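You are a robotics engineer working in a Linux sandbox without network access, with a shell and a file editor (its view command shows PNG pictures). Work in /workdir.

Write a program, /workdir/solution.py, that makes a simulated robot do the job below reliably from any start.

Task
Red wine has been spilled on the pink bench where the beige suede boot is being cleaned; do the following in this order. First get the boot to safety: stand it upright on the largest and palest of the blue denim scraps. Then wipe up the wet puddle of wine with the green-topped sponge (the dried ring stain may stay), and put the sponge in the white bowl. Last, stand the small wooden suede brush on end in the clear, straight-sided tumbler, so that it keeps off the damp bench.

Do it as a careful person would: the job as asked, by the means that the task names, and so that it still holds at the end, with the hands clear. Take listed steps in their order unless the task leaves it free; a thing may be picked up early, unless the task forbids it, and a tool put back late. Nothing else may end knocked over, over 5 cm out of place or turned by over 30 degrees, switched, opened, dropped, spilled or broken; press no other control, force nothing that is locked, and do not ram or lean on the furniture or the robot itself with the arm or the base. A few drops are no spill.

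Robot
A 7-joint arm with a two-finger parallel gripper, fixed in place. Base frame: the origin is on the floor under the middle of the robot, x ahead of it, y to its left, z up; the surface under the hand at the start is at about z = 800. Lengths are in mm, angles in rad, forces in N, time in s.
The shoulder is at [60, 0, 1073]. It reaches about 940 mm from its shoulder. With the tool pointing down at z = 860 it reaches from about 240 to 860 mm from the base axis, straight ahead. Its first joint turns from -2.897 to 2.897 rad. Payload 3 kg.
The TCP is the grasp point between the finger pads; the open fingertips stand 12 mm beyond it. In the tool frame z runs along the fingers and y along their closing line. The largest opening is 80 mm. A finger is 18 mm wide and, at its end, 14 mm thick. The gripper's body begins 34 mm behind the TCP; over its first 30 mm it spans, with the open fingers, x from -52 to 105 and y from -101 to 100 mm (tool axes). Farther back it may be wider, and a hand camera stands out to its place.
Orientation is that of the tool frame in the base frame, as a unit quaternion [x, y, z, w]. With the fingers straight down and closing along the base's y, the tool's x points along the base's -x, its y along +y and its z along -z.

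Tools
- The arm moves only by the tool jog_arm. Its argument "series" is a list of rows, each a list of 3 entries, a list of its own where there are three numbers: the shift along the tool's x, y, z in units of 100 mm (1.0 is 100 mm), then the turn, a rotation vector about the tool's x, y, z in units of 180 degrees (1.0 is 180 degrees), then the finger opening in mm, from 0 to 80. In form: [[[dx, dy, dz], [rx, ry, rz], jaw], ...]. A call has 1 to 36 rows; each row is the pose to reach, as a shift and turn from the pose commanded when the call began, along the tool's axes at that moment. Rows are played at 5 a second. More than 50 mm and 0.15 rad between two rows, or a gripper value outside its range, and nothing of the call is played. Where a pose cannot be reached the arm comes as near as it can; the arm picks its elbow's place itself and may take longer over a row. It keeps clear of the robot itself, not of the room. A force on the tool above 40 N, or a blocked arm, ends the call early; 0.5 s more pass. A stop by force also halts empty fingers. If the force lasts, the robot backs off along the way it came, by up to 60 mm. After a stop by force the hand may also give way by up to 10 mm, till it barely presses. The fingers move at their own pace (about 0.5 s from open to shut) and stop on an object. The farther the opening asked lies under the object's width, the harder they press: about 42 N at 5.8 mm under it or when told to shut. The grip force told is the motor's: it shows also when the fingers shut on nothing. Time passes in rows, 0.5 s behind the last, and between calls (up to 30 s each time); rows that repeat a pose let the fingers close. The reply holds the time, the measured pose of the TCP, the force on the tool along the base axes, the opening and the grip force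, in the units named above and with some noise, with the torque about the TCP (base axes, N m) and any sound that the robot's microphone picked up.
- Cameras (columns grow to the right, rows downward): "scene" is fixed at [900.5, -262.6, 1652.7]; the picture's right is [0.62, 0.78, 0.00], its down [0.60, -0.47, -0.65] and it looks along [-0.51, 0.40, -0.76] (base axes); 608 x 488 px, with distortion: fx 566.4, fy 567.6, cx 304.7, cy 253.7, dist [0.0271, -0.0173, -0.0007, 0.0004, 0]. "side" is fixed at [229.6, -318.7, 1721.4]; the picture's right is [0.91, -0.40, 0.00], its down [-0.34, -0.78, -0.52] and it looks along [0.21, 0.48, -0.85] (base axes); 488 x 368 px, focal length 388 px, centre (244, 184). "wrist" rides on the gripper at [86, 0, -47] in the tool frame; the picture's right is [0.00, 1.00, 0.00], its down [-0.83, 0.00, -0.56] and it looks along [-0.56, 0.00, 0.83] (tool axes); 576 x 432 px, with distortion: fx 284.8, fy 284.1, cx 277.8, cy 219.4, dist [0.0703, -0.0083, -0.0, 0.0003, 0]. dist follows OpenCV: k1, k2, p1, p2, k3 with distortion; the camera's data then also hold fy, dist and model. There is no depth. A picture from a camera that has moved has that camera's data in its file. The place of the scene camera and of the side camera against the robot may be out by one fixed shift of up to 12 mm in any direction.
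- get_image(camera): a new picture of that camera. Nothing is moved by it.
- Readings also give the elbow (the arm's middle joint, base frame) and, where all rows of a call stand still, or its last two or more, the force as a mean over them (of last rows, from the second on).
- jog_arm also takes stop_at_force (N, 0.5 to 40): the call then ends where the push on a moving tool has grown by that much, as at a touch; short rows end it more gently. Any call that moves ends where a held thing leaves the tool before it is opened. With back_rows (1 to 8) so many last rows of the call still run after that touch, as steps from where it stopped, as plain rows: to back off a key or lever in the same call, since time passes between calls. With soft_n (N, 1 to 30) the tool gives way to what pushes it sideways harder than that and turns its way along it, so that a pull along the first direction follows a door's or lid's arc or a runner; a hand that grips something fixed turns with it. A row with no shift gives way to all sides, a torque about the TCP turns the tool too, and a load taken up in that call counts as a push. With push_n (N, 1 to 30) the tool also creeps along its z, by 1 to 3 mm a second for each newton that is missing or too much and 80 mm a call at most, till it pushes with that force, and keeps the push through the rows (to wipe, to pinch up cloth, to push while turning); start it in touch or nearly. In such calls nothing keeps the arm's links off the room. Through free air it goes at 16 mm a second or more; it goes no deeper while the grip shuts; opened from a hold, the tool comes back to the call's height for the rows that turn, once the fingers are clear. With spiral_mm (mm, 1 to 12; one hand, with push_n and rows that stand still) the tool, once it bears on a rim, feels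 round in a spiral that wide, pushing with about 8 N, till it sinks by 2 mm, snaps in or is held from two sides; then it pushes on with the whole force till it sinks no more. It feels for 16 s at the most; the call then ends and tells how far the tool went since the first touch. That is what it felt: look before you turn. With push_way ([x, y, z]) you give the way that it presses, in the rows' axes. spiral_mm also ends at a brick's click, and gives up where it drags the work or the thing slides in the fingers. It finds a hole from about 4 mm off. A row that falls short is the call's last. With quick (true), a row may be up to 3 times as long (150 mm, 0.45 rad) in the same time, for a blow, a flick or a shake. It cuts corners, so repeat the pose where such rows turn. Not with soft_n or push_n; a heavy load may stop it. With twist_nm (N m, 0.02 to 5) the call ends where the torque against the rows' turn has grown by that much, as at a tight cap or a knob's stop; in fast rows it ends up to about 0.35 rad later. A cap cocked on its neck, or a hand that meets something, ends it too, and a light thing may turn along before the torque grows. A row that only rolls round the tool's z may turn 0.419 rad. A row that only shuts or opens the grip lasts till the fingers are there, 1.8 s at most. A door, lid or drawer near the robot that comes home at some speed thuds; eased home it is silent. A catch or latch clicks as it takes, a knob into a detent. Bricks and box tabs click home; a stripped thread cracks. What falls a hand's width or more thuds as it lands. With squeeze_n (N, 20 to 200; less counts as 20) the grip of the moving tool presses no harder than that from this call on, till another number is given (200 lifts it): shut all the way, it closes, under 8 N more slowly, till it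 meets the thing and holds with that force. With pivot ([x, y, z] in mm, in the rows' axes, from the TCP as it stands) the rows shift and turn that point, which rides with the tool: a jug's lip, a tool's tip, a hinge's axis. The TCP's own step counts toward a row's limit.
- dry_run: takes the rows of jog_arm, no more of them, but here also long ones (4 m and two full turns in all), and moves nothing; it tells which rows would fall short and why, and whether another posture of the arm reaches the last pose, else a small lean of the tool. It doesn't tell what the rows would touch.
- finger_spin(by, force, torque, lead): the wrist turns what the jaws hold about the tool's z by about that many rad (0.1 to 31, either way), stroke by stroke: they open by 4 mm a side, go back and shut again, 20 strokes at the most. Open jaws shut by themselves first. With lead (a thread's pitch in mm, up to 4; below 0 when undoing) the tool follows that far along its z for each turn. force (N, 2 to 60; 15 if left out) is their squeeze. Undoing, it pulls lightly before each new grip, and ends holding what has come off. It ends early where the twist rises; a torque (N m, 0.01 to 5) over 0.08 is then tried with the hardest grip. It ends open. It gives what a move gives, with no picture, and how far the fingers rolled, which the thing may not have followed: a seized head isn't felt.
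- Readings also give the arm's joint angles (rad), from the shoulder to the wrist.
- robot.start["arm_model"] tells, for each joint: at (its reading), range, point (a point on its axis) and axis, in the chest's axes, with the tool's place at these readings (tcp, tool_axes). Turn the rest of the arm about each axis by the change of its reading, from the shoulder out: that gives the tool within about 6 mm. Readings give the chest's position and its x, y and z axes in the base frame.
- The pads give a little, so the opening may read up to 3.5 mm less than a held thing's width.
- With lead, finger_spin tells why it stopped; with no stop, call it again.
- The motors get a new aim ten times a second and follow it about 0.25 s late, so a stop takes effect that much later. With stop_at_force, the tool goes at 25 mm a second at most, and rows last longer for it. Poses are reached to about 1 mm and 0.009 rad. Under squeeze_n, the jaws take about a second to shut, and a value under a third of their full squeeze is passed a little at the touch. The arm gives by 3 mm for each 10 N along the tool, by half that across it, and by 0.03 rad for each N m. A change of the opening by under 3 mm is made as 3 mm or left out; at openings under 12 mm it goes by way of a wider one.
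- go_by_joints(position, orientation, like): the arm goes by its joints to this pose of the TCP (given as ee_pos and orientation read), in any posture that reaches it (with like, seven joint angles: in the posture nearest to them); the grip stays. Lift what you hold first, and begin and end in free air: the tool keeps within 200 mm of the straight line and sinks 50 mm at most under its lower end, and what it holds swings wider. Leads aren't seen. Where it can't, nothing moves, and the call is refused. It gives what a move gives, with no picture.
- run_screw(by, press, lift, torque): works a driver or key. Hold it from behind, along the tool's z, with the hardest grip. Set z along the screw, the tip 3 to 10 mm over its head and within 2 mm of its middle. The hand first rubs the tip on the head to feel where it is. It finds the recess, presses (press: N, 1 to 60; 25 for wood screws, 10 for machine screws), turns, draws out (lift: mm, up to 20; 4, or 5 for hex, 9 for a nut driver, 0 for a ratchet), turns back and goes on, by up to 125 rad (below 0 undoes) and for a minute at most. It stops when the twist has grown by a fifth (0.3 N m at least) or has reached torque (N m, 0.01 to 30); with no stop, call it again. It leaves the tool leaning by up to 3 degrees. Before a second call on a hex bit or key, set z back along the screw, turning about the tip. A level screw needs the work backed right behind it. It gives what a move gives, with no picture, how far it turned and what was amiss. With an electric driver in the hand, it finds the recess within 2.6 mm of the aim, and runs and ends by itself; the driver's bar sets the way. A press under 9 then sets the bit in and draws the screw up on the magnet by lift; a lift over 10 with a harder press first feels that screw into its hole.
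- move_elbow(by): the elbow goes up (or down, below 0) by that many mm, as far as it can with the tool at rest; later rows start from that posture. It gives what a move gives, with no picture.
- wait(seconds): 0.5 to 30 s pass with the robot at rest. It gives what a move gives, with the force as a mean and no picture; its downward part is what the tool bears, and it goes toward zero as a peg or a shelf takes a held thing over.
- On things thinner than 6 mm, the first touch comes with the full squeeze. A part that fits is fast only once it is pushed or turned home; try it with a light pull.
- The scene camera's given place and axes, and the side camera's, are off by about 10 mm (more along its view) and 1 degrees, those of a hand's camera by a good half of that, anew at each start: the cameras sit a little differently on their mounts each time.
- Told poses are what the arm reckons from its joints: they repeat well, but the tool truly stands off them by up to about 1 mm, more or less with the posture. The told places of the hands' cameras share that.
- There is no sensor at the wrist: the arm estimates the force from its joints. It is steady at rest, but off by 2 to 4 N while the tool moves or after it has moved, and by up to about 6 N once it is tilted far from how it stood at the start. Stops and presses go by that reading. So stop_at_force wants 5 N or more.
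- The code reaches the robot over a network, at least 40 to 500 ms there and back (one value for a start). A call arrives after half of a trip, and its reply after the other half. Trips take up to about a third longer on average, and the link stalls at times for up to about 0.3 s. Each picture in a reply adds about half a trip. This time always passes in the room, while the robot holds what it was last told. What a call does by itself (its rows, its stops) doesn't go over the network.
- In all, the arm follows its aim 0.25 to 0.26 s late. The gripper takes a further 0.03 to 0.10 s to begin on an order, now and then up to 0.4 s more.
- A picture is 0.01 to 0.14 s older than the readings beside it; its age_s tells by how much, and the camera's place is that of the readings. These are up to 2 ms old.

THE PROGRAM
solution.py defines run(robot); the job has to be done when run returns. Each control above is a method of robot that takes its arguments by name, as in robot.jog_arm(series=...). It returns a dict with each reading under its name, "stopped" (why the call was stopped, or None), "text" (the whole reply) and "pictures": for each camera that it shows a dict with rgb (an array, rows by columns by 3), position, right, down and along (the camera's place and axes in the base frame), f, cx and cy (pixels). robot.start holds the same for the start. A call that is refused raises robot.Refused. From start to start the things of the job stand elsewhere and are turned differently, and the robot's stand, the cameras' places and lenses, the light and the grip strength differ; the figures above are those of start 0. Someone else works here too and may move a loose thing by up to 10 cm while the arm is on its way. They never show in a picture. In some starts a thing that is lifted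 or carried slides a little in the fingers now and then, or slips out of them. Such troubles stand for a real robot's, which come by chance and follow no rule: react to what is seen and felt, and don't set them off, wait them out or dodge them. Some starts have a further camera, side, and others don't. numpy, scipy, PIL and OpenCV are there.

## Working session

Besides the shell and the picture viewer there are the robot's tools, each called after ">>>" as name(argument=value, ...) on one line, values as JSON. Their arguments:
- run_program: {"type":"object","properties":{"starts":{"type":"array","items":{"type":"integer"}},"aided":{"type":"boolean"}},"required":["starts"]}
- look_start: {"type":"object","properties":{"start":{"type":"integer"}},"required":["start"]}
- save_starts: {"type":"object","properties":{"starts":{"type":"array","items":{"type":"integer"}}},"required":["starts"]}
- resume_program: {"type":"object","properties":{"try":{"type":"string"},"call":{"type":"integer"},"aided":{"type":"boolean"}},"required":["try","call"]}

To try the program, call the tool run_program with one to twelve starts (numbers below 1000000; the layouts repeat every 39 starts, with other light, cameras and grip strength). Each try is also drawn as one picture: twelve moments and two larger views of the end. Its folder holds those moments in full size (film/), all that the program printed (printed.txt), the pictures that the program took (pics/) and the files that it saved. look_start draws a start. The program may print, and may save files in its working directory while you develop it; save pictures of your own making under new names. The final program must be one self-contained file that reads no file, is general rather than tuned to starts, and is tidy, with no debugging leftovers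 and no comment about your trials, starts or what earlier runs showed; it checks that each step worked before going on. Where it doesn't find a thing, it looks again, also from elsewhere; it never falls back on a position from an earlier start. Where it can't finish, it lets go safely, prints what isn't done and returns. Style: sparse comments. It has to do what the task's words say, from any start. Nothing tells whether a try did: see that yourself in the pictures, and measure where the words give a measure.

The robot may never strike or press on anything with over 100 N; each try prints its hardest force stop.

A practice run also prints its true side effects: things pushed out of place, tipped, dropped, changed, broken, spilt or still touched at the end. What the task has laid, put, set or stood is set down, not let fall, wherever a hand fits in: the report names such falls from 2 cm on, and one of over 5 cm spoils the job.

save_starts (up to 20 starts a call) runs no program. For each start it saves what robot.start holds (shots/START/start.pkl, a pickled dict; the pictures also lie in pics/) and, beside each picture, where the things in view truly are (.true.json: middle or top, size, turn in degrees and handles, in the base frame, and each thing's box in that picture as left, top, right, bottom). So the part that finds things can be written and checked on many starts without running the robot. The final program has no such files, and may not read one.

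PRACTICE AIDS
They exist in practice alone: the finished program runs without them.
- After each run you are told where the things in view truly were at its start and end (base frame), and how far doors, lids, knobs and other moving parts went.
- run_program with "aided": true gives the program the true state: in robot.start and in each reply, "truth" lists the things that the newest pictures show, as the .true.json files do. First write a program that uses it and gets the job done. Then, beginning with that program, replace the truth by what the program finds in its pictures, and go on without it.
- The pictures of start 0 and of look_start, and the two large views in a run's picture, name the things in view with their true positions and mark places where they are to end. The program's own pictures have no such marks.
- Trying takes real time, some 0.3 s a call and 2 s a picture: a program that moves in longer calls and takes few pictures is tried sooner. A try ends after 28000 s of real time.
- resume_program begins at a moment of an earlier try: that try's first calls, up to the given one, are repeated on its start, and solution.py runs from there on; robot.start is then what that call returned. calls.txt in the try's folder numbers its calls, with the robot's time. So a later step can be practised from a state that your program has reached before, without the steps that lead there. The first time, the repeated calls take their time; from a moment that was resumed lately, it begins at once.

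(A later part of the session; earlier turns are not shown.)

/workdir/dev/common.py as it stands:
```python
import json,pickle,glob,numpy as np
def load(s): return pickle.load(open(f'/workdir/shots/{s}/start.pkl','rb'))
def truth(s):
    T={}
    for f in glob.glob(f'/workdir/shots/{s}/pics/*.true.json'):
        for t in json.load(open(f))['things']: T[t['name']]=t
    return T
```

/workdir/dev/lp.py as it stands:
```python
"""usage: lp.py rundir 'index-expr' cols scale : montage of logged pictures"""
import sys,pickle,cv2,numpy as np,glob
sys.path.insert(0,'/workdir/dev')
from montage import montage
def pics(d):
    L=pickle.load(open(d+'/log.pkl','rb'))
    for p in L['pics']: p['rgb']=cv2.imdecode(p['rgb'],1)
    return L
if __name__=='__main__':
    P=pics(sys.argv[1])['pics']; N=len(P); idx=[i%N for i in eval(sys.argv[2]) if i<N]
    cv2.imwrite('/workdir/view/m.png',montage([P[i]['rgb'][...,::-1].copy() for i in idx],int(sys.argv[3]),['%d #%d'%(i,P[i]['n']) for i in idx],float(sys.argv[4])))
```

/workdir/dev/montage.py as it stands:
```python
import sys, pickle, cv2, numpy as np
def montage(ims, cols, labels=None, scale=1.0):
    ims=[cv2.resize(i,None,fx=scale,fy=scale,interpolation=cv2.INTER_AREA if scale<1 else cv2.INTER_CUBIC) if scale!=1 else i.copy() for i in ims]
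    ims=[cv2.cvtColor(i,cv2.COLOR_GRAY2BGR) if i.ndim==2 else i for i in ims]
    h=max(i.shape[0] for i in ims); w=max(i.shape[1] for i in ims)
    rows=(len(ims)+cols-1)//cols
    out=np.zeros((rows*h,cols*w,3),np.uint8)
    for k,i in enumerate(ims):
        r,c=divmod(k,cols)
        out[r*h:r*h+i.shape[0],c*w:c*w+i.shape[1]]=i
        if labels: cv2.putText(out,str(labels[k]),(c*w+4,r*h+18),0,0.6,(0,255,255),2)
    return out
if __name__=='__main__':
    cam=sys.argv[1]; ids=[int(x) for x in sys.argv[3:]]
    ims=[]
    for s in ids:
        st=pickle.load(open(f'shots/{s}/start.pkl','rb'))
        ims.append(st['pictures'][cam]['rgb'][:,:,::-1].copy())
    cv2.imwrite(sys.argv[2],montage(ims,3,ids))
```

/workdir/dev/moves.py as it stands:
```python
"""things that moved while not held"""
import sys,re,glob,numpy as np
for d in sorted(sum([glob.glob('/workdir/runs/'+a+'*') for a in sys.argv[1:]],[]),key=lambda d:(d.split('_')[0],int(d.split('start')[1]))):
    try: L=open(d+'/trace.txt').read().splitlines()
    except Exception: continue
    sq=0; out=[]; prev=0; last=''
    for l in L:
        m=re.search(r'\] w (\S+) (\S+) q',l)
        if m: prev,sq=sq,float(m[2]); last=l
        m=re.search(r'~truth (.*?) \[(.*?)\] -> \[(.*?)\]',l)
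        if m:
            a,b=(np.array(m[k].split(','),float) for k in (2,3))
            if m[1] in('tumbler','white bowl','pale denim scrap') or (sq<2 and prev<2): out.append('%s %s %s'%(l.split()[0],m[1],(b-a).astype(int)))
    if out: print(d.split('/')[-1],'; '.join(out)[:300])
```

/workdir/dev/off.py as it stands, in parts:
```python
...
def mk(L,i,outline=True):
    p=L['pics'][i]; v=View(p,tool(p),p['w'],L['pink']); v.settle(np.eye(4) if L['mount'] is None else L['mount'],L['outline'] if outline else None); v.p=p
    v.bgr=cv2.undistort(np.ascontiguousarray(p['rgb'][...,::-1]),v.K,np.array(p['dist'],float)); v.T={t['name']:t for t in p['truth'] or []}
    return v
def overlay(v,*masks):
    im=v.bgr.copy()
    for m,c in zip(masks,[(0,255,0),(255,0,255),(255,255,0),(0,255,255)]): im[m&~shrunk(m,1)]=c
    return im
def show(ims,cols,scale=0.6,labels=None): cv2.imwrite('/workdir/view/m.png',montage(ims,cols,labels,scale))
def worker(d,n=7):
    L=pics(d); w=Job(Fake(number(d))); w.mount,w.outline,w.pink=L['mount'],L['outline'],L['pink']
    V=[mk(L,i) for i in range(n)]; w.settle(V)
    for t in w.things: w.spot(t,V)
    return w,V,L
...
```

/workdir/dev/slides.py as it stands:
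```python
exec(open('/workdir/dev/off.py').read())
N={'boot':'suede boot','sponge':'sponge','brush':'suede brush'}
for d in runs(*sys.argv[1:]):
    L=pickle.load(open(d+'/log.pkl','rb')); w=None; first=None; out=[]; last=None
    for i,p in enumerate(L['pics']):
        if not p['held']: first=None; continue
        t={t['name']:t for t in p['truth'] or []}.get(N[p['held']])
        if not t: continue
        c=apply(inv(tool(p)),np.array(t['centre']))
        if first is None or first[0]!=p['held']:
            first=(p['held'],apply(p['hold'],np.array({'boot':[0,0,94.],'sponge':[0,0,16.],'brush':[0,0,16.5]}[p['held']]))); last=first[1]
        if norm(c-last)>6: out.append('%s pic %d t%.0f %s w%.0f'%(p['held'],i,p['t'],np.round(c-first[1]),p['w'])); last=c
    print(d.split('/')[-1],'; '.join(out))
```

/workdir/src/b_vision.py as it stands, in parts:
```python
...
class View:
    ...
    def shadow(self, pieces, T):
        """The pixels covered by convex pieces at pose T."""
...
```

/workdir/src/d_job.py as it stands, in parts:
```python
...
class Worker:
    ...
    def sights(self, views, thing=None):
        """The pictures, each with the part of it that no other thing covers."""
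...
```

View /workdir/view/m.png

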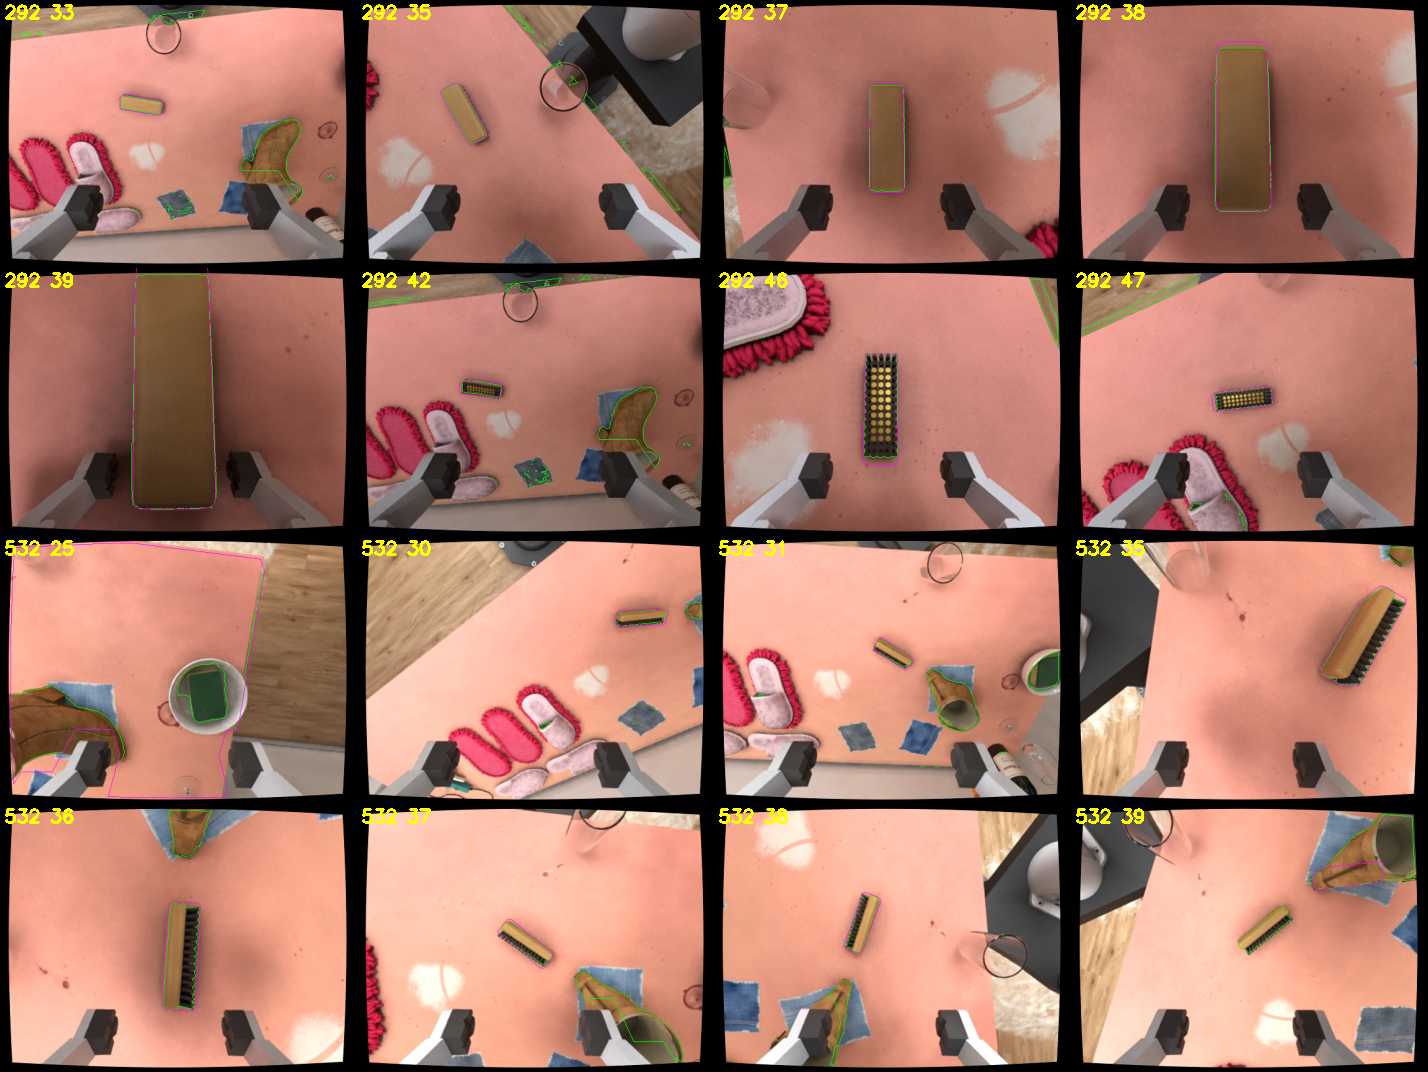

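>>> run_program(starts=[292,532,29,30,31,32,33,34,35,36,37,38], aided=true)

```text
start 292: the program ran to its end; ended at 174 s after 110 calls; force stops 0; side effects: none; picture: runs/015_start292/film.png
truly, at the start (base frame, mm): suede boot middle [691.0, -53.0, 894.0], turned -166.0 degrees; pale denim scrap middle [692.0, 253.0, 801.0], its own corners [[605.0, 166.0, 801.0], [791.0, 186.0, 802.0], [778.0, 334.0, 801.0], [592.0, 314.0, 801.0]], 100% lying open; sponge middle [560.0, 107.0, 816.0]; white bowl middle [446.0, 490.0, 831.0], turned -69.0 degrees; suede brush middle [436.0, -351.0, 816.0], turned -172.0 degrees; tumbler middle [336.0, -43.0, 855.0], turned 37.0 degrees
truly, at the end (base frame, mm): suede boot middle [692.0, 255.0, 895.0], turned 141.0 degrees; pale denim scrap middle [693.0, 253.0, 801.0], its own corners [[606.0, 166.0, 801.0], [791.0, 186.0, 802.0], [778.0, 334.0, 801.0], [592.0, 314.0, 801.0]], 100% lying open; sponge middle [445.0, 491.0, 833.0]; white bowl middle [446.0, 490.0, 831.0], turned -69.0 degrees; suede brush middle [338.0, -42.0, 869.0], turned -76.0 degrees; tumbler middle [336.0, -43.0, 855.0], turned 37.0 degrees; wine glass middle [840.0, 510.0, 902.0], turned 0.0 degrees
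truly, parts that move: small spray bottle trigger turns from 0 (shut) to 20 (open) degrees: -0 at the start, -0 to -0 on the way, -0 at the end; shoe care drawer slides from 0 (shut) to 340 (open) mm: 0 at the start, 0 to 0 on the way, 0 at the end; craft drawer slides from 0 (shut) to 340 (open) mm: 0 at the start, 0 to 0 on the way, 0 at the end

start 532: the program ran to its end; ended at 1529 s after 798 calls; force stops 0; side effects: none; picture: runs/015_start532/film.png
truly, at the start (base frame, mm): suede boot middle [481.0, 459.0, 894.0], turned 136.0 degrees; pale denim scrap middle [311.0, 598.0, 801.0], its own corners [[311.0, 475.0, 801.0], [428.0, 620.0, 802.0], [314.0, 715.0, 801.0], [196.0, 570.0, 801.0]], 100% lying open; sponge middle [18.0, 456.0, 816.0]; white bowl middle [52.0, 709.0, 831.0], turned 135.0 degrees; suede brush middle [468.0, 65.0, 816.0], turned -106.0 degrees; tumbler middle [144.0, 262.0, 855.0], turned -162.0 degrees
truly, at the end (base frame, mm): suede boot middle [308.0, 596.0, 895.0], turned 102.0 degrees; pale denim scrap middle [308.0, 601.0, 801.0], its own corners [[307.0, 478.0, 801.0], [425.0, 623.0, 802.0], [311.0, 719.0, 801.0], [193.0, 573.0, 801.0]], 100% lying open; sponge middle [53.0, 711.0, 833.0]; white bowl middle [52.0, 709.0, 831.0], turned 135.0 degrees; suede brush middle [420.0, 174.0, 820.0], turned -88.0 degrees; tumbler middle [144.0, 262.0, 855.0], turned -162.0 degrees
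truly, parts that move: small spray bottle trigger turns from 0 (shut) to 20 (open) degrees: -0 at the start, -0 to -0 on the way, -0 at the end; shoe care drawer slides from 0 (shut) to 340 (open) mm: 0 at the start, 0 to 0 on the way, 0 at the end
Not done (the tumbler could not be reached): the brush is not in the tumbler.

start 29: the program ran to its end; ended at 200 s after 104 calls; force stops 0; side effects: none; picture: runs/015_start29/film.png
truly, at the start (base frame, mm): suede boot middle [666.0, -194.0, 894.0], turned 0.0 degrees; pale denim scrap middle [642.0, 253.0, 801.0], its own corners [[555.0, 166.0, 801.0], [741.0, 186.0, 802.0], [728.0, 334.0, 801.0], [542.0, 314.0, 801.0]], 100% lying open; sponge middle [416.0, 256.0, 816.0]; white bowl middle [355.0, 502.0, 831.0], turned 16.0 degrees; suede brush middle [461.0, -236.0, 816.0], turned -77.0 degrees; tumbler middle [394.0, -65.0, 855.0], turned 101.0 degrees
truly, at the end (base frame, mm): suede boot middle [642.0, 253.0, 895.0], turned -42.0 degrees; pale denim scrap middle [642.0, 253.0, 801.0], its own corners [[555.0, 166.0, 801.0], [741.0, 186.0, 802.0], [727.0, 334.0, 801.0], [542.0, 314.0, 801.0]], 100% lying open; sponge middle [355.0, 502.0, 833.0]; white bowl middle [355.0, 502.0, 831.0], turned 16.0 degrees; suede brush middle [392.0, -62.0, 869.0], turned 75.0 degrees; tumbler middle [394.0, -65.0, 855.0], turned 101.0 degrees
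truly, parts that move: small spray bottle trigger turns from 0 (shut) to 20 (open) degrees: -0 at the start, -0 to -0 on the way, -0 at the end

start 30: the program ran to its end; ended at 163 s after 104 calls; force stops 0; side effects: none; picture: runs/015_start30/film.png
truly, at the start (base frame, mm): suede boot middle [611.0, 358.0, 894.0], turned -136.0 degrees; pale denim scrap middle [311.0, 668.0, 801.0], its own corners [[311.0, 546.0, 801.0], [428.0, 691.0, 802.0], [314.0, 786.0, 801.0], [197.0, 641.0, 801.0]], 100% lying open; sponge middle [106.0, 443.0, 816.0]; white bowl middle [139.0, 786.0, 831.0], turned -45.0 degrees; suede brush middle [485.0, 202.0, 816.0], turned -13.0 degrees; tumbler middle [297.0, 271.0, 855.0], turned -131.0 degrees
truly, at the end (base frame, mm): suede boot middle [310.0, 668.0, 895.0], turned -174.0 degrees; pale denim scrap middle [310.0, 668.0, 801.0], its own corners [[311.0, 546.0, 801.0], [428.0, 691.0, 802.0], [314.0, 786.0, 801.0], [196.0, 640.0, 801.0]], 100% lying open; sponge middle [139.0, 787.0, 833.0]; white bowl middle [139.0, 786.0, 831.0], turned -45.0 degrees; suede brush middle [293.0, 276.0, 869.0], turned 135.0 degrees; tumbler middle [297.0, 271.0, 855.0], turned -131.0 degrees; wine glass middle [234.0, 955.0, 902.0], turned 45.0 degrees
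truly, parts that move: small spray bottle trigger turns from 0 (shut) to 20 (open) degrees: -0 at the start, -0 to -0 on the way, -0 at the end

start 31: the program ran to its end; ended at 703 s after 401 calls; force stops 0; side effects: none; picture: runs/015_start31/film.png
truly, at the start (base frame, mm): suede boot middle [507.0, 395.0, 894.0], turned 23.0 degrees; pale denim scrap middle [275.0, 704.0, 801.0], its own corners [[275.0, 581.0, 801.0], [392.0, 726.0, 802.0], [279.0, 821.0, 801.0], [161.0, 676.0, 801.0]], 100% lying open; sponge middle [70.0, 573.0, 816.0]; white bowl middle [16.0, 759.0, 831.0], turned 127.0 degrees; suede brush middle [443.0, 76.0, 816.0], turned 40.0 degrees; tumbler middle [258.0, 247.0, 855.0], turned 77.0 degrees
truly, at the end (base frame, mm): suede boot middle [274.0, 705.0, 895.0], turned 4.0 degrees; pale denim scrap middle [276.0, 704.0, 801.0], its own corners [[276.0, 581.0, 801.0], [393.0, 726.0, 802.0], [279.0, 821.0, 801.0], [162.0, 676.0, 801.0]], 100% lying open; sponge middle [15.0, 760.0, 833.0]; white bowl middle [16.0, 759.0, 831.0], turned 127.0 degrees; suede brush middle [259.0, 248.0, 869.0], turned 148.0 degrees; tumbler middle [258.0, 247.0, 855.0], turned 77.0 degrees; wine glass middle [198.0, 990.0, 902.0], turned 45.0 degrees
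truly, parts that move: small spray bottle trigger turns from 0 (shut) to 20 (open) degrees: -0 at the start, -0 to -0 on the way, -0 at the end

start 32: the program ran to its end; ended at 234 s after 125 calls; force stops 0; side effects: none; picture: runs/015_start32/film.png
truly, at the start (base frame, mm): suede boot middle [722.0, -100.0, 894.0], turned 100.0 degrees; pale denim scrap middle [692.0, 253.0, 801.0], its own corners [[605.0, 166.0, 801.0], [791.0, 186.0, 802.0], [778.0, 334.0, 801.0], [592.0, 314.0, 801.0]], 100% lying open; sponge middle [460.0, 253.0, 816.0]; white bowl middle [372.0, 483.0, 831.0], turned -30.0 degrees; suede brush middle [470.0, -186.0, 816.0], turned -158.0 degrees; tumbler middle [433.0, -57.0, 855.0], turned -117.0 degrees
truly, at the end (base frame, mm): suede boot middle [694.0, 252.0, 895.0], turned 139.0 degrees; pale denim scrap middle [693.0, 252.0, 801.0], its own corners [[606.0, 166.0, 801.0], [791.0, 185.0, 802.0], [778.0, 333.0, 801.0], [592.0, 314.0, 801.0]], 100% lying open; sponge middle [372.0, 482.0, 833.0]; white bowl middle [372.0, 483.0, 831.0], turned -30.0 degrees; suede brush middle [436.0, -51.0, 869.0], turned -104.0 degrees; tumbler middle [433.0, -57.0, 855.0], turned -117.0 degrees
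truly, parts that move: small spray bottle trigger turns from 0 (shut) to 20 (open) degrees: -0 at the start, -0 to -0 on the way, -0 at the end

start 33: the program ran to its end; ended at 155 s after 104 calls; force stops 0; side effects: none; picture: runs/015_start33/film.png
truly, at the start (base frame, mm): suede boot middle [326.0, -476.0, 894.0], turned 131.0 degrees; pale denim scrap middle [633.0, -275.0, 801.0], its own corners [[510.0, -275.0, 801.0], [655.0, -392.0, 802.0], [751.0, -279.0, 801.0], [605.0, -161.0, 801.0]], 100% lying open; sponge middle [408.0, -29.0, 816.0]; white bowl middle [628.0, 72.0, 831.0], turned 176.0 degrees; suede brush middle [18.0, -414.0, 816.0], turned 170.0 degrees; tumbler middle [105.0, -486.0, 855.0], turned 134.0 degrees
truly, at the end (base frame, mm): suede boot middle [634.0, -274.0, 895.0], turned 96.0 degrees; pale denim scrap middle [633.0, -275.0, 801.0], its own corners [[510.0, -275.0, 801.0], [655.0, -392.0, 802.0], [750.0, -278.0, 801.0], [605.0, -161.0, 801.0]], 100% lying open; sponge middle [629.0, 73.0, 833.0]; white bowl middle [628.0, 72.0, 831.0], turned 176.0 degrees; suede brush middle [107.0, -487.0, 869.0], turned -59.0 degrees; tumbler middle [105.0, -486.0, 855.0], turned 135.0 degrees; wine glass middle [919.0, -198.0, 902.0], turned -45.0 degrees
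truly, parts that move: small spray bottle trigger turns from 0 (shut) to 20 (open) degrees: -0 at the start, -0 to -0 on the way, -0 at the end

start 34: the program ran to its end; ended at 304 s after 181 calls; force stops 0; side effects: none; picture: runs/015_start34/film.png
truly, at the start (base frame, mm): suede boot middle [441.0, -450.0, 894.0], turned 24.0 degrees; pale denim scrap middle [704.0, -275.0, 801.0], its own corners [[581.0, -275.0, 801.0], [726.0, -392.0, 802.0], [821.0, -278.0, 801.0], [676.0, -161.0, 801.0]], 100% lying open; sponge middle [634.0, -64.0, 816.0]; white bowl middle [701.0, 117.0, 831.0], turned 14.0 degrees; suede brush middle [267.0, -220.0, 816.0], turned 89.0 degrees; tumbler middle [289.0, -399.0, 855.0], turned 152.0 degrees
truly, at the end (base frame, mm): suede boot middle [703.0, -274.0, 895.0], turned 9.0 degrees; pale denim scrap middle [703.0, -275.0, 801.0], its own corners [[580.0, -274.0, 801.0], [726.0, -392.0, 802.0], [821.0, -279.0, 801.0], [676.0, -161.0, 801.0]], 100% lying open; sponge middle [700.0, 115.0, 833.0]; white bowl middle [701.0, 117.0, 831.0], turned 14.0 degrees; suede brush middle [289.0, -392.0, 869.0], turned -117.0 degrees; tumbler middle [288.0, -399.0, 855.0], turned 152.0 degrees
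truly, parts that move: small spray bottle trigger turns from 0 (shut) to 20 (open) degrees: -0 at the start, -0 to -0 on the way, -0 at the end; shoe care drawer slides from 0 (shut) to 340 (open) mm: 0 at the start, 0 to 0 on the way, 0 at the end

start 35: the program ran to its end; ended at 190 s after 117 calls; force stops 0; side effects: none; picture: runs/015_start35/film.png
truly, at the start (base frame, mm): suede boot middle [511.0, 490.0, 894.0], turned -28.0 degrees; pale denim scrap middle [275.0, 704.0, 801.0], its own corners [[275.0, 581.0, 801.0], [392.0, 726.0, 802.0], [279.0, 821.0, 801.0], [161.0, 676.0, 801.0]], 100% lying open; sponge middle [166.0, 547.0, 816.0]; white bowl middle [-7.0, 648.0, 831.0], turned 71.0 degrees; suede brush middle [510.0, 84.0, 816.0], turned -148.0 degrees; tumbler middle [286.0, 522.0, 855.0], turned -65.0 degrees
truly, at the end (base frame, mm): suede boot middle [274.0, 704.0, 895.0], turned 6.0 degrees; pale denim scrap middle [276.0, 704.0, 801.0], its own corners [[276.0, 582.0, 801.0], [393.0, 727.0, 802.0], [279.0, 822.0, 801.0], [162.0, 676.0, 801.0]], 100% lying open; sponge middle [-6.0, 649.0, 833.0]; white bowl middle [-7.0, 648.0, 831.0], turned 70.0 degrees; suede brush middle [283.0, 524.0, 869.0], turned -81.0 degrees; tumbler middle [286.0, 522.0, 855.0], turned -65.0 degrees; wine glass middle [198.0, 990.0, 902.0], turned 45.0 degrees
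truly, parts that move: small spray bottle trigger turns from 0 (shut) to 20 (open) degrees: -0 at the start, -0 to -0 on the way, -0 at the end

start 36: the program ran to its end; ended at 233 s after 127 calls; force stops 0; side effects: none; picture: runs/015_start36/film.png
truly, at the start (base frame, mm): suede boot middle [599.0, -92.0, 894.0], turned 105.0 degrees; pale denim scrap middle [692.0, 253.0, 801.0], its own corners [[605.0, 166.0, 801.0], [791.0, 186.0, 802.0], [778.0, 334.0, 801.0], [592.0, 314.0, 801.0]], 100% lying open; sponge middle [346.0, 331.0, 816.0]; white bowl middle [409.0, 482.0, 831.0], turned -91.0 degrees; suede brush middle [412.0, -349.0, 816.0], turned -57.0 degrees; tumbler middle [448.0, -115.0, 855.0], turned 77.0 degrees
truly, at the end (base frame, mm): suede boot middle [693.0, 254.0, 895.0], turned 139.0 degrees; pale denim scrap middle [692.0, 253.0, 801.0], its own corners [[606.0, 166.0, 801.0], [791.0, 187.0, 802.0], [777.0, 334.0, 801.0], [592.0, 314.0, 801.0]], 100% lying open; sponge middle [408.0, 483.0, 833.0]; white bowl middle [409.0, 482.0, 831.0], turned -91.0 degrees; suede brush middle [448.0, -115.0, 869.0], turned 45.0 degrees; tumbler middle [448.0, -115.0, 855.0], turned 77.0 degrees
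truly, parts that move: small spray bottle trigger turns from 0 (shut) to 20 (open) degrees: -0 at the start, -0 to -0 on the way, -0 at the end; shoe care drawer slides from 0 (shut) to 340 (open) mm: 0 at the start, 0 to 0 on the way, 0 at the end; craft drawer slides from 0 (shut) to 340 (open) mm: 0 at the start, 0 to 0 on the way, 0 at the end

start 37: the program ran to its end; ended at 256 s after 129 calls; force stops 0; side effects: none; picture: runs/015_start37/film.png
truly, at the start (base frame, mm): suede boot middle [586.0, -105.0, 894.0], turned -35.0 degrees; pale denim scrap middle [642.0, 203.0, 801.0], its own corners [[555.0, 116.0, 801.0], [741.0, 136.0, 802.0], [728.0, 284.0, 801.0], [542.0, 264.0, 801.0]], 100% lying open; sponge middle [391.0, 184.0, 816.0]; white bowl middle [318.0, 357.0, 831.0], turned 111.0 degrees; suede brush middle [436.0, -350.0, 816.0], turned 154.0 degrees; tumbler middle [383.0, -73.0, 855.0], turned -49.0 degrees
truly, at the end (base frame, mm): suede boot middle [642.0, 203.0, 895.0], turned -39.0 degrees; pale denim scrap middle [643.0, 202.0, 801.0], its own corners [[556.0, 115.0, 801.0], [742.0, 136.0, 802.0], [728.0, 284.0, 801.0], [542.0, 263.0, 801.0]], 100% lying open; sponge middle [319.0, 355.0, 833.0]; white bowl middle [318.0, 357.0, 831.0], turned 111.0 degrees; suede brush middle [378.0, -68.0, 869.0], turned 146.0 degrees; tumbler middle [383.0, -73.0, 855.0], turned -49.0 degrees
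truly, parts that move: small spray bottle trigger turns from 0 (shut) to 20 (open) degrees: -0 at the start, -0 to -0 on the way, -0 at the end; shoe care drawer slides from 0 (shut) to 340 (open) mm: 0 at the start, 0 to 0 on the way, 0 at the end; craft drawer slides from 0 (shut) to 340 (open) mm: 0 at the start, 0 to 0 on the way, 0 at the end

start 38: the program ran to its end; ended at 191 s after 108 calls; force stops 0; side effects: none; picture: runs/015_start38/film.png
truly, at the start (base frame, mm): suede boot middle [565.0, 414.0, 894.0], turned -85.0 degrees; pale denim scrap middle [311.0, 668.0, 801.0], its own corners [[311.0, 546.0, 801.0], [428.0, 691.0, 802.0], [314.0, 786.0, 801.0], [196.0, 641.0, 801.0]], 100% lying open; sponge middle [137.0, 468.0, 816.0]; white bowl middle [-4.0, 563.0, 831.0], turned 106.0 degrees; suede brush middle [477.0, 50.0, 816.0], turned -120.0 degrees; tumbler middle [394.0, 104.0, 855.0], turned -166.0 degrees
truly, at the end (base frame, mm): suede boot middle [309.0, 671.0, 895.0], turned -82.0 degrees; pale denim scrap middle [311.0, 669.0, 801.0], its own corners [[310.0, 546.0, 801.0], [428.0, 691.0, 802.0], [314.0, 786.0, 801.0], [196.0, 641.0, 801.0]], 100% lying open; sponge middle [-4.0, 564.0, 833.0]; white bowl middle [-4.0, 563.0, 831.0], turned 105.0 degrees; suede brush middle [393.0, 110.0, 869.0], turned 105.0 degrees; tumbler middle [394.0, 104.0, 855.0], turned -166.0 degrees
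```

```bash
cd /workdir && python3 dev/sum.py 015 | awk '/^==/{n=0} n++<24'
```

```text
== 015_start29 layout 29  199.2 
   72.2    choose 720 evals 167 cost 0.77 strain 5.11 0 0 False cpu 4.6
   81.3 carry cpu 5.2
   98.2    choose 240 evals 180 cost 0.24 strain 5.78 0 0 False cpu 2.6
   129.3    choose 36 evals 6 cost 7.56 strain 0.55 <-49.0 0.0 20.0 178.0 -0.0 26.9> 0
== 015_start30 layout 30  163.3 
   58.2    choose 720 evals 200 cost 4.03 strain 6.14 0 0 False cpu 4.3
   70.0 carry cpu 4.7
== 015_start31 layout 31  702.6 
   87.3 look_for_wine 1
   132.8 spot tumbler False <258.5 247.0 800.0 0.0 0.0 0.0> err [0.5 0. ] yaw  m 0.63
   132.8 watch tumbler inf
   138.7 spot tumbler False <258.5 247.0 800.0 0.0 0.0 0.0> err [0.5 0. ] yaw  m 0.00
   141.5 spot tumbler False <258.5 247.0 800.0 0.0 0.0 0.0> err [0.5 0. ] yaw  m 0.00
   145.6 spot tumbler False <258.5 247.0 800.0 0.0 0.0 0.0> err [0.5 0. ] yaw  m 0.00
   148.5 spot tumbler False <258.5 247.0 800.0 0.0 0.0 0.0> err [0.5 0. ] yaw  m 0.00
   158.5 spot tumbler False <258.5 247.5 800.0 0.0 0.0 0.0> err [0.5 0.5] yaw  m 0.52
   158.5 watch tumbler inf
   164.3 spot tumbler False <258.5 247.5 800.0 0.0 0.0 0.0> err [0.5 0.5] yaw  m 0.00
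   167.2 spot tumbler False <258.5 247.5 800.0 0.0 0.0 0.0> err [0.5 0.5] yaw  m 0.00
   171.3 spot tumbler False <258.5 247.5 800.0 0.0 0.0 0.0> err [0.5 0.5] yaw  m 0.00
   174.1 spot tumbler False <258.5 247.5 800.0 0.0 0.0 0.0> err [0.5 0.5] yaw  m 0.00
   184.4 spot tumbler False <258.5 247.5 800.0 0.0 0.0 0.0> err [0.5 0.5] yaw  m 0.51
   184.4 watch tumbler inf
   190.1 spot tumbler False <258.5 247.5 800.0 0.0 0.0 0.0> err [0.5 0.5] yaw  m 0.00
   192.9 spot tumbler False <258.5 247.5 800.0 0.0 0.0 0.0> err [0.5 0.5] yaw  m 0.00
   197.0 spot tumbler False <258.5 247.5 800.0 0.0 0.0 0.0> err [0.5 0.5] yaw  m 0.00
   199.8 spot tumbler False <258.5 247.5 800.0 0.0 0.0 0.0> err [0.5 0.5] yaw  m 0.00
   209.5 spot tumbler False <258.0 247.5 800.0 0.0 0.0 0.0> err [0.  0.5] yaw  m 0.54
   209.5 watch tumbler inf
   215.2 spot tumbler False <258.0 247.5 800.0 0.0 0.0 0.0> err [0.  0.5] yaw  m 0.00
   218.1 spot tumbler False <258.0 247.5 800.0 0.0 0.0 0.0> err [0.  0.5] yaw  m 0.00
== 015_start32 layout 32  232.8 
   39.8 !! stand_boot Trouble stopped in row 3: the held thing left the tool; the commanded pose is now the measured one
   43.3 let_go
   59.4 boot_stands False
== 015_start33 layout 33  154.6 
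== 015_start34 layout 34  303.7 
   119.0 !! reach_over NoWay there is no clear way for the arm
   132.1 !! stand_brush NoWay there is no clear way for the arm
   146.5 let_go
   161.0 brush_in_tumbler False
   179.7   #108 jog 33 [ 377 -301 1054] h-69 t18 F [0.7, 1.4, -0.7] w 0.00 25.50 stopped in row 15: the held thing left the tool; the commanded pose is heard=thud stopped in
   179.7 !! carry Trouble stopped in row 15: the held thing left the tool; the commanded pose is now the measured one
   179.7 !! stand_brush Trouble stopped in row 15: the held thing left the tool; the commanded pose is now the measured one
   182.9 let_go
   198.2 brush_in_tumbler False
   198.2 !! reach_over NoWay there is no clear way for the arm
   210.7 !! stand_brush NoWay there is no clear way for the arm
   224.8 let_go
   239.4 brush_in_tumbler False
   253.8 check_hold brush off [  3. -27.  -1.] tilt 90 w 33.10
   262.6 check_hold brush off [17. -5. 21.] tilt 90 w 33.10
   266.7 check_hold brush off [ 1. -1. 27.] tilt 90 w 33.10
== 015_start35 layout 35  189.6 
   49.9    choose 54 evals 1 cost 9.37 strain 0.37 <0.0 0.0 24.0 166.8 2.5 25.2> 0
   65.4    choose 720 evals 37 cost 8.81 strain 2.82 0 90 False
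   93.4 look_for_wine 35
   93.4    choose 720 evals 64 cost 28.71 strain 1.61 0 0 False
   137.9 watch brush 59.95
== 015_start36 layout 36  231.9 
   48.0 lower 12.61
   102.2 look_for_wine 4
   143.4   #79 jog 36 [ 438 -390 1029] h-57 t40 F [0.1, 3.7, 2.5] w 0.00 19.90 stopped in row 7: the held thing left the tool; the commanded pose is  heard=thud stopped in r
   143.4 !! carry Trouble stopped in row 7: the held thing left the tool; the commanded pose is now the measured one
   143.4 !! stand_brush Trouble stopped in row 7: the held thing left the tool; the commanded pose is now the measured one
   147.3 let_go
   161.6 brush_in_tumbler False
== 015_start37 layout 37  254.9 
   74.8    choose 720 evals 320 cost 5.12 strain 13.22 35 0 False cpu 5.8
   88.9 carry cpu 6.1
   135.9 !! reach_over NoWay there is no clear way for the arm
   150.8 !! stand_brush NoWay there is no clear way for the arm
   167.8 let_go
   182.8 brush_in_tumbler False
== 015_start38 layout 38  190.6 
== 015_start292 layout 19  173.9 
   117.0 watch brush 53.42
== 015_start532 layout 25 1529.0 
   44.2 lower 16.21
   68.3    choose 720 evals 347 cost 12.25 strain 13.90 0 -90 False cpu 5.5
   79.7 carry cpu 6.0
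   136.3 !! carry Trouble stopped in row 3: the held thing left the tool; the commanded pose is now the measured one
   136.3 !! stand_brush Trouble stopped in row 3: the held thing left the tool; the commanded pose is now the measured one
   141.3 let_go
   154.8 brush_in_tumbler False
   162.6 watch brush 64.34
   192.4 spot tumbler False <143.5 262.5 800.0 0.0 0.0 0.0> err [-0.5  0.5] yaw  m 0.01
   192.4 watch tumbler inf
   198.8 spot tumbler False <143.5 262.5 800.0 0.0 0.0 0.0> err [-0.5  0.5] yaw  m 0.00
   201.7 spot tumbler False <143.5 262.5 800.0 0.0 0.0 0.0> err [-0.5  0.5] yaw  m 0.00
   205.9 spot tumbler False <143.5 262.5 800.0 0.0 0.0 0.0> err [-0.5  0.5] yaw  m 0.11
   219.6 spot tumbler False <144.0 262.5 800.0 0.0 0.0 0.0> err [0.  0.5] yaw  m 0.05
   219.6 watch tumbler inf
   226.0 spot tumbler False <144.0 262.5 800.0 0.0 0.0 0.0> err [0.  0.5] yaw  m 0.00
   228.9 spot tumbler False <144.0 262.5 800.0 0.0 0.0 0.0> err [0.  0.5] yaw  m -0.00
   233.2 spot tumbler False <144.0 262.5 800.0 0.0 0.0 0.0> err [0.  0.5] yaw  m 0.11
   246.9 spot tumbler False <144.0 262.0 800.0 0.0 0.0 0.0> err [0. 0.] yaw  m 0.08
   246.9 watch tumbler inf
   253.4 spot tumbler False <144.0 262.0 800.0 0.0 0.0 0.0> err [0. 0.] yaw  m 0.00
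   256.3 spot tumbler False <144.0 262.0 800.0 0.0 0.0 0.0> err [0. 0.] yaw  m -0.00
   260.6 spot tumbler False <144.0 262.0 800.0 0.0 0.0 0.0> err [0. 0.] yaw  m 0.11
```

```bash
cd /workdir && grep -n "" runs/015_start31/trace.txt | sed -n '150,185p' | cut -c1-175; echo; grep -n "" runs/015_start532/trace.txt | grep -A22 "watch brush 64" | cut -c1-175 | tail -3;  grep -n "pic\|check_hold\|tumbler" runs/015_start532/trace.txt | awk '$2>170 && $2<225' | cut -c1-150
```

```text
150: 122.4   #77 jog 2 [479 108 845] h40 t41 F [-0.5, 0.2, -2.0] w 40.00 30.00 q [ 0.3  0.4  0.1  2.1 -0.3  1.3 -0.2] 
151: 122.4       ~truth suede brush [443.0, 76.0, 817.0] -> [443.0, 77.0, 841.0] yaw 41.00 tilt 0
152: 122.4   #78 pic 29 wrist
153: 122.4 check_hold brush off [ 1.  1. -0.] tilt 0 w 40.00 <23.3 -0.1 47.5 -0.5 138.7 0.1> cpu 0.4
154: 122.4    choose 1440 evals 30 cost 0.57 strain 0.22 0 0 False cpu 0.4
155: 131.7   #79 jog 36 [ 312  315 1053] h146 t12 F [0.6, 0.4, -1.0] w 40.00 29.80 q [ 0.8 -0.4 -0.   2.5  0.2  1.1 -1.9] 
156: 131.7       ~truth suede brush [443.0, 77.0, 841.0] -> [332.0, 301.0, 1012.0] yaw 146.00 tilt 54
157: 132.8   #80 jog 2 [ 305  321 1055] h149 t14 F [1.7, 0.0, -0.4] w 40.00 29.80 q [ 0.9 -0.4 -0.   2.5  0.3  1.1 -1.9] 
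158: 132.8       ~truth suede brush [332.0, 301.0, 1012.0] -> [325.0, 309.0, 1013.0] yaw 151.00 tilt 56
159: 132.8   #81 pic 30 wrist
160: 132.8 check_hold brush off [-1. -0.  1.] tilt 56 w 40.00 <23.3 -0.1 47.5 -0.5 138.7 0.1> cpu 0.4
161: 132.8 carry cpu 1.1
162: 132.8   #82 pic 31 wrist
163: 132.8 spot tumbler False <258.5 247.0 800.0 0.0 0.0 0.0> err [0.5 0. ] yaw  m 0.63 cpu 0.0
164: 132.8 watch tumbler inf cpu 0.1
165: 135.4   #83 jog 3 [ 304  320 1100] h150 t0 F [1.2, 0.6, -0.1] w 40.00 30.00 q [ 0.8 -0.5  0.1  2.5  0.   1.1 -1.7] 
166: 135.4       ~truth suede brush [325.0, 309.0, 1013.0] -> [333.0, 304.0, 1066.0] yaw 150.00 tilt 41
167: 138.7   #84 go_ 0 [ 304  304 1140] h51 t25 F [0.1, 0.9, -1.6] w 40.00 29.60 q [ 0.9 -0.2  0.   2.1  0.   1.7 -0. ] 
168: 138.7       ~truth suede brush [333.0, 304.0, 1066.0] -> [276.0, 269.0, 1124.0] yaw 51.00 tilt 16
169: 138.7   #85 pic 32 wrist
170: 138.7 spot tumbler False <258.5 247.0 800.0 0.0 0.0 0.0> err [0.5 0. ] yaw  m 0.00 cpu 0.2
171: 141.5   #86 go_ 0 [ 244  305 1140] h125 t25 F [0.5, 1.1, -1.4] w 40.00 30.30 q [ 1.1 -0.5  0.1  2.4 -0.3  1.5 -1. ] 
172: 141.5   #87 pic 33 wrist
173: 141.5 spot tumbler False <258.5 247.0 800.0 0.0 0.0 0.0> err [0.5 0. ] yaw  m 0.00 cpu 0.2
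174: 145.6   #88 go_ 0 [ 319  245 1140] h-23 t25 F [0.3, 0.4, -0.1] w 40.00 30.40 q [ 0.7 -0.5 -0.1  2.4  0.3  1.5  0.9] 
175: 145.6       ~truth suede brush [270.0, 269.0, 1124.0] -> [278.0, 263.0, 1124.0] yaw -23.00 tilt 16
176: 145.6   #89 pic 34 wrist
177: 145.6 spot tumbler False <258.5 247.0 800.0 0.0 0.0 0.0> err [0.5 0. ] yaw  m 0.00 cpu 0.2
178: 148.5   #90 go_ 0 [ 321  276 1260] h46 t8 F [0.3, 0.6, -0.9] w 40.00 30.00 q [ 0.8 -0.4  0.   2.   0.   1.7 -0. ] 
179: 148.5       ~truth suede brush [278.0, 263.0, 1124.0] -> [295.0, 248.0, 1231.0] yaw 47.00 tilt 33
180: 148.5   #91 pic 35 wrist
181: 148.5 spot tumbler False <258.5 247.0 800.0 0.0 0.0 0.0> err [0.5 0. ] yaw  m 0.00 cpu 0.2
182: 151.1   #92 go_ 0 [ 119  375 1260] h80 t8 F [1.6, 1.0, -0.4] w 40.00 29.60 q [ 1.4 -0.4  0.   2.   0.   1.7 -0. ] 
183: 151.1       ~truth suede brush [295.0, 248.0, 1231.0] -> [113.0, 338.0, 1231.0] yaw 81.00 tilt 33
184: 151.1   #93 pic 36 wrist
185: 151.1 spot tumbler True <258.5 247.5 800.0 0.0 0.0 0.0> err [0.5 0.5] yaw  m 1.94 cpu 0.0

211: 182.8       ~truth suede brush [405.0, 74.0, 817.0] -> [405.0, 73.0, 841.0] yaw -92.00 tilt 0
212: 182.8   #110 pic 40 wrist
213: 182.8 check_hold brush off [ 1.  2. -0.] tilt 0 w 40.00 <24.7 0.2 47.0 0.1 139.0 0.0> cpu 0.5
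198: 174.2   #103 pic 37 wrist
202: 175.9   #105 pic 38 wrist
206: 179.4   #107 pic 39 wrist
212: 182.8   #110 pic 40 wrist
213: 182.8 check_hold brush off [ 1.  2. -0.] tilt 0 w 40.00 <24.7 0.2 47.0 0.1 139.0 0.0> cpu 0.5
217: 192.4   #112 pic 41 wrist
218: 192.4 check_hold brush off [-2.  0.  1.] tilt 56 w 40.00 <24.7 0.2 47.0 0.1 139.0 0.0> cpu 0.5
220: 192.4   #113 pic 42 wrist
221: 192.4 spot tumbler False <143.5 262.5 800.0 0.0 0.0 0.0> err [-0.5  0.5] yaw  m 0.01 cpu 0.0
222: 192.4 watch tumbler inf cpu 0.1
227: 198.8   #116 pic 43 wrist
228: 198.8 spot tumbler False <143.5 262.5 800.0 0.0 0.0 0.0> err [-0.5  0.5] yaw  m 0.00 cpu 0.1
230: 201.7   #118 pic 44 wrist
231: 201.7 spot tumbler False <143.5 262.5 800.0 0.0 0.0 0.0> err [-0.5  0.5] yaw  m 0.00 cpu 0.2
234: 205.9   #120 pic 45 wrist
235: 205.9 spot tumbler False <143.5 262.5 800.0 0.0 0.0 0.0> err [-0.5  0.5] yaw  m 0.11 cpu 0.2
238: 208.9   #122 pic 46 wrist
239: 208.9 spot tumbler True <144.0 262.5 800.0 0.0 0.0 0.0> err [0.  0.5] yaw  m 1.14 cpu 0.0
245: 219.6   #125 pic 47 wrist
246: 219.6 check_hold brush off [-2.  0.  1.] tilt 56 w 40.00 <24.7 0.2 47.0 0.1 139.0 0.0> cpu 0.5
248: 219.6   #126 pic 48 wrist
249: 219.6 spot tumbler False <144.0 262.5 800.0 0.0 0.0 0.0> err [0.  0.5] yaw  m 0.05 cpu 0.0
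250: 219.6 watch tumbler inf cpu 0.1
```

```bash
cd /workdir && cat > dev/t2.py <<'E'
exec(open('/workdir/dev/off.py').read())
ims=[];lab=[]
for d,idx in (('runs/015_start31',[31,32,33,34]),('runs/015_start532',[42,43,44,45])):
    w,V,L=worker(d)
    for i in idx:
        v=mk(L,i); w.held=w.brush; w.hold=v.p['hold']
        (_,seen),=w.sights([v],w.tumbler)
        ims.append(overlay(v,seen,v.shadow(w.tumbler.face.pieces,w.tumbler.pose))); lab.append('%s %d'%(d[-3:],i))
show(ims,4,0.66,lab)
E
python3 dev/t2.py
```

```text
(no output)
```

View /workdir/view/m.png

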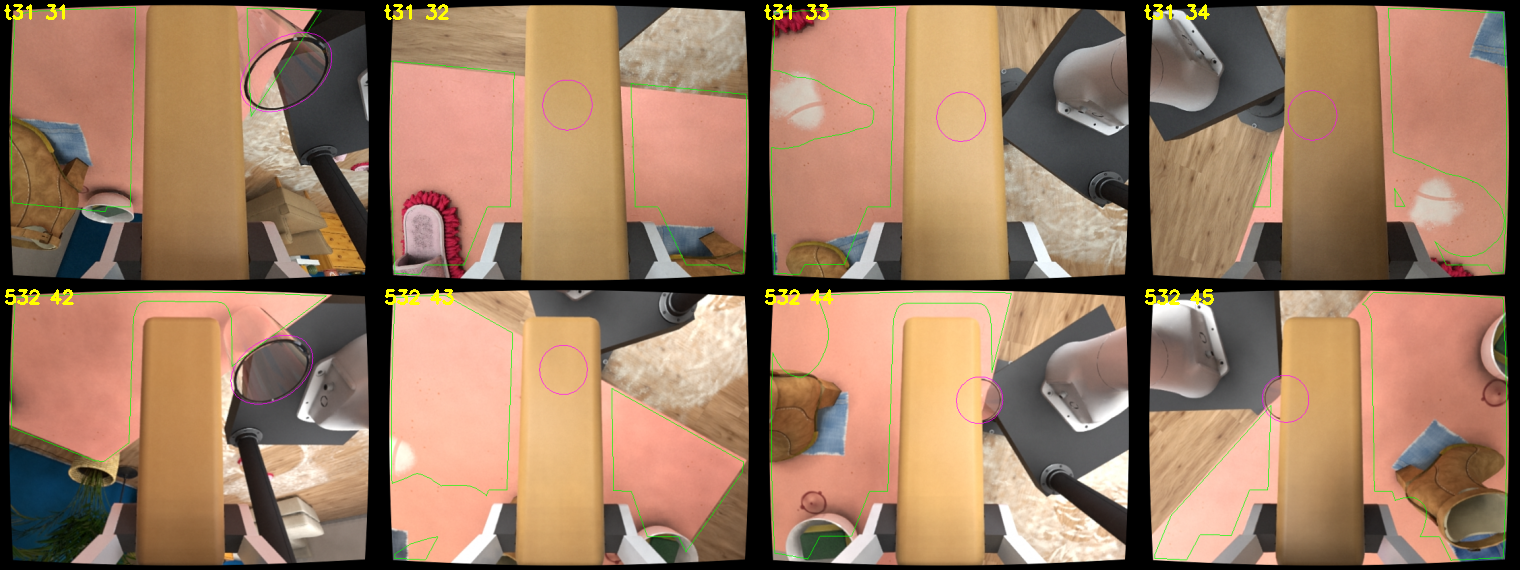

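```bash
cd /workdir && python3 dev/slides.py 012 013 014 015 | grep pic | cut -c1-330; python3 dev/moves.py 015 | cut -c1-250 | head -40; grep -n "" runs/015_start32/trace.txt | awk '$2>30 && $2<44' | cut -c1-170
```

```text
012_start9 sponge pic 17 t70 [-7. -1.  3.] w34
013_start52 sponge pic 22 t86 [-6. -0.  3.] w33
013_start92 boot pic 11 t36 [-1.  1.  6.] w14; sponge pic 33 t127 [-6.  0.  2.] w34; sponge pic 41 t162 [-6. -0.  2.] w34
014_start92 sponge pic 17 t58 [-7. -1.  1.] w34
015_start34 brush pic 49 t214 [ 5.  0. -3.] w33
015_start35 137.9 suede brush [ 13 -46   0]; 137.9 suede brush [ 3 -8  0]; 139.6 suede brush [  5 -18   0]
015_start292 117.0 suede brush [-51   9   0]
015_start532 162.6 suede brush [-63   9   0]
29:  32.1   #18 jog 2 [ 723 -107 1008] h10 t4 F [-0.6, 0.2, -0.1] w 52.00 0.10 q [-0.2  0.4 -0.   1.6  0.1  1.1 -0.4] 
30:  32.1   #19 pic 8 wrist
31:  32.1 spot boot True <721.3 -98.9 800.0 0.0 0.0 99.7> err [-0.7  1.1] yaw 0 m 0.99 cpu 0.0
32:  32.1 watch boot 2.66 cpu 0.1
33:  35.7   #20 jog 10 stop_at_force=10 [ 722 -105  968] h9 t4 F [0.7, 0.4, 0.7] w 52.00 0.10 q [-0.2  0.5 -0.   1.7  0.1  1.  -0.4] 
34:  35.7   #21 pic 9 wrist
35:  35.7 spot boot True <721.2 -99.2 800.0 0.0 0.0 99.8> err [-0.8  0.8] yaw 0 m 1.00 cpu 0.0
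36:  35.7 watch boot 0.35 cpu 0.1
37:  38.3   #22 jog 3 [ 722 -105  967] h9 t4 F [0.2, -1.4, 0.5] w 16.70 33.70 q [-0.2  0.5 -0.   1.7  0.1  1.  -0.4] 
38:  39.8   #23 jog 3 [ 722 -106 1012] h10 t4 F [0.1, -0.7, 0.1] w 0.00 29.90 q [-0.2  0.4 -0.   1.6  0.1  1.1 -0.4] stopped in row 3: the held thing left the tool; the c
39:  39.8 !! stand_boot Trouble stopped in row 3: the held thing left the tool; the commanded pose is now the measured one
40:  41.3   #24 jog 3 [ 722 -105 1100] h9 t0 F [1.0, -1.4, -1.0] w 0.00 30.10 q [-0.1  0.4 -0.   1.5  0.   1.3 -0.3] 
41:  43.3   #25 jog 3 [ 722 -105 1100] h9 t0 F [0.8, -1.3, 0.0] w 79.60 0.00 q [-0.1  0.4 -0.   1.5  0.   1.3 -0.3] 
42:  43.3 let_go cpu 0.0
```

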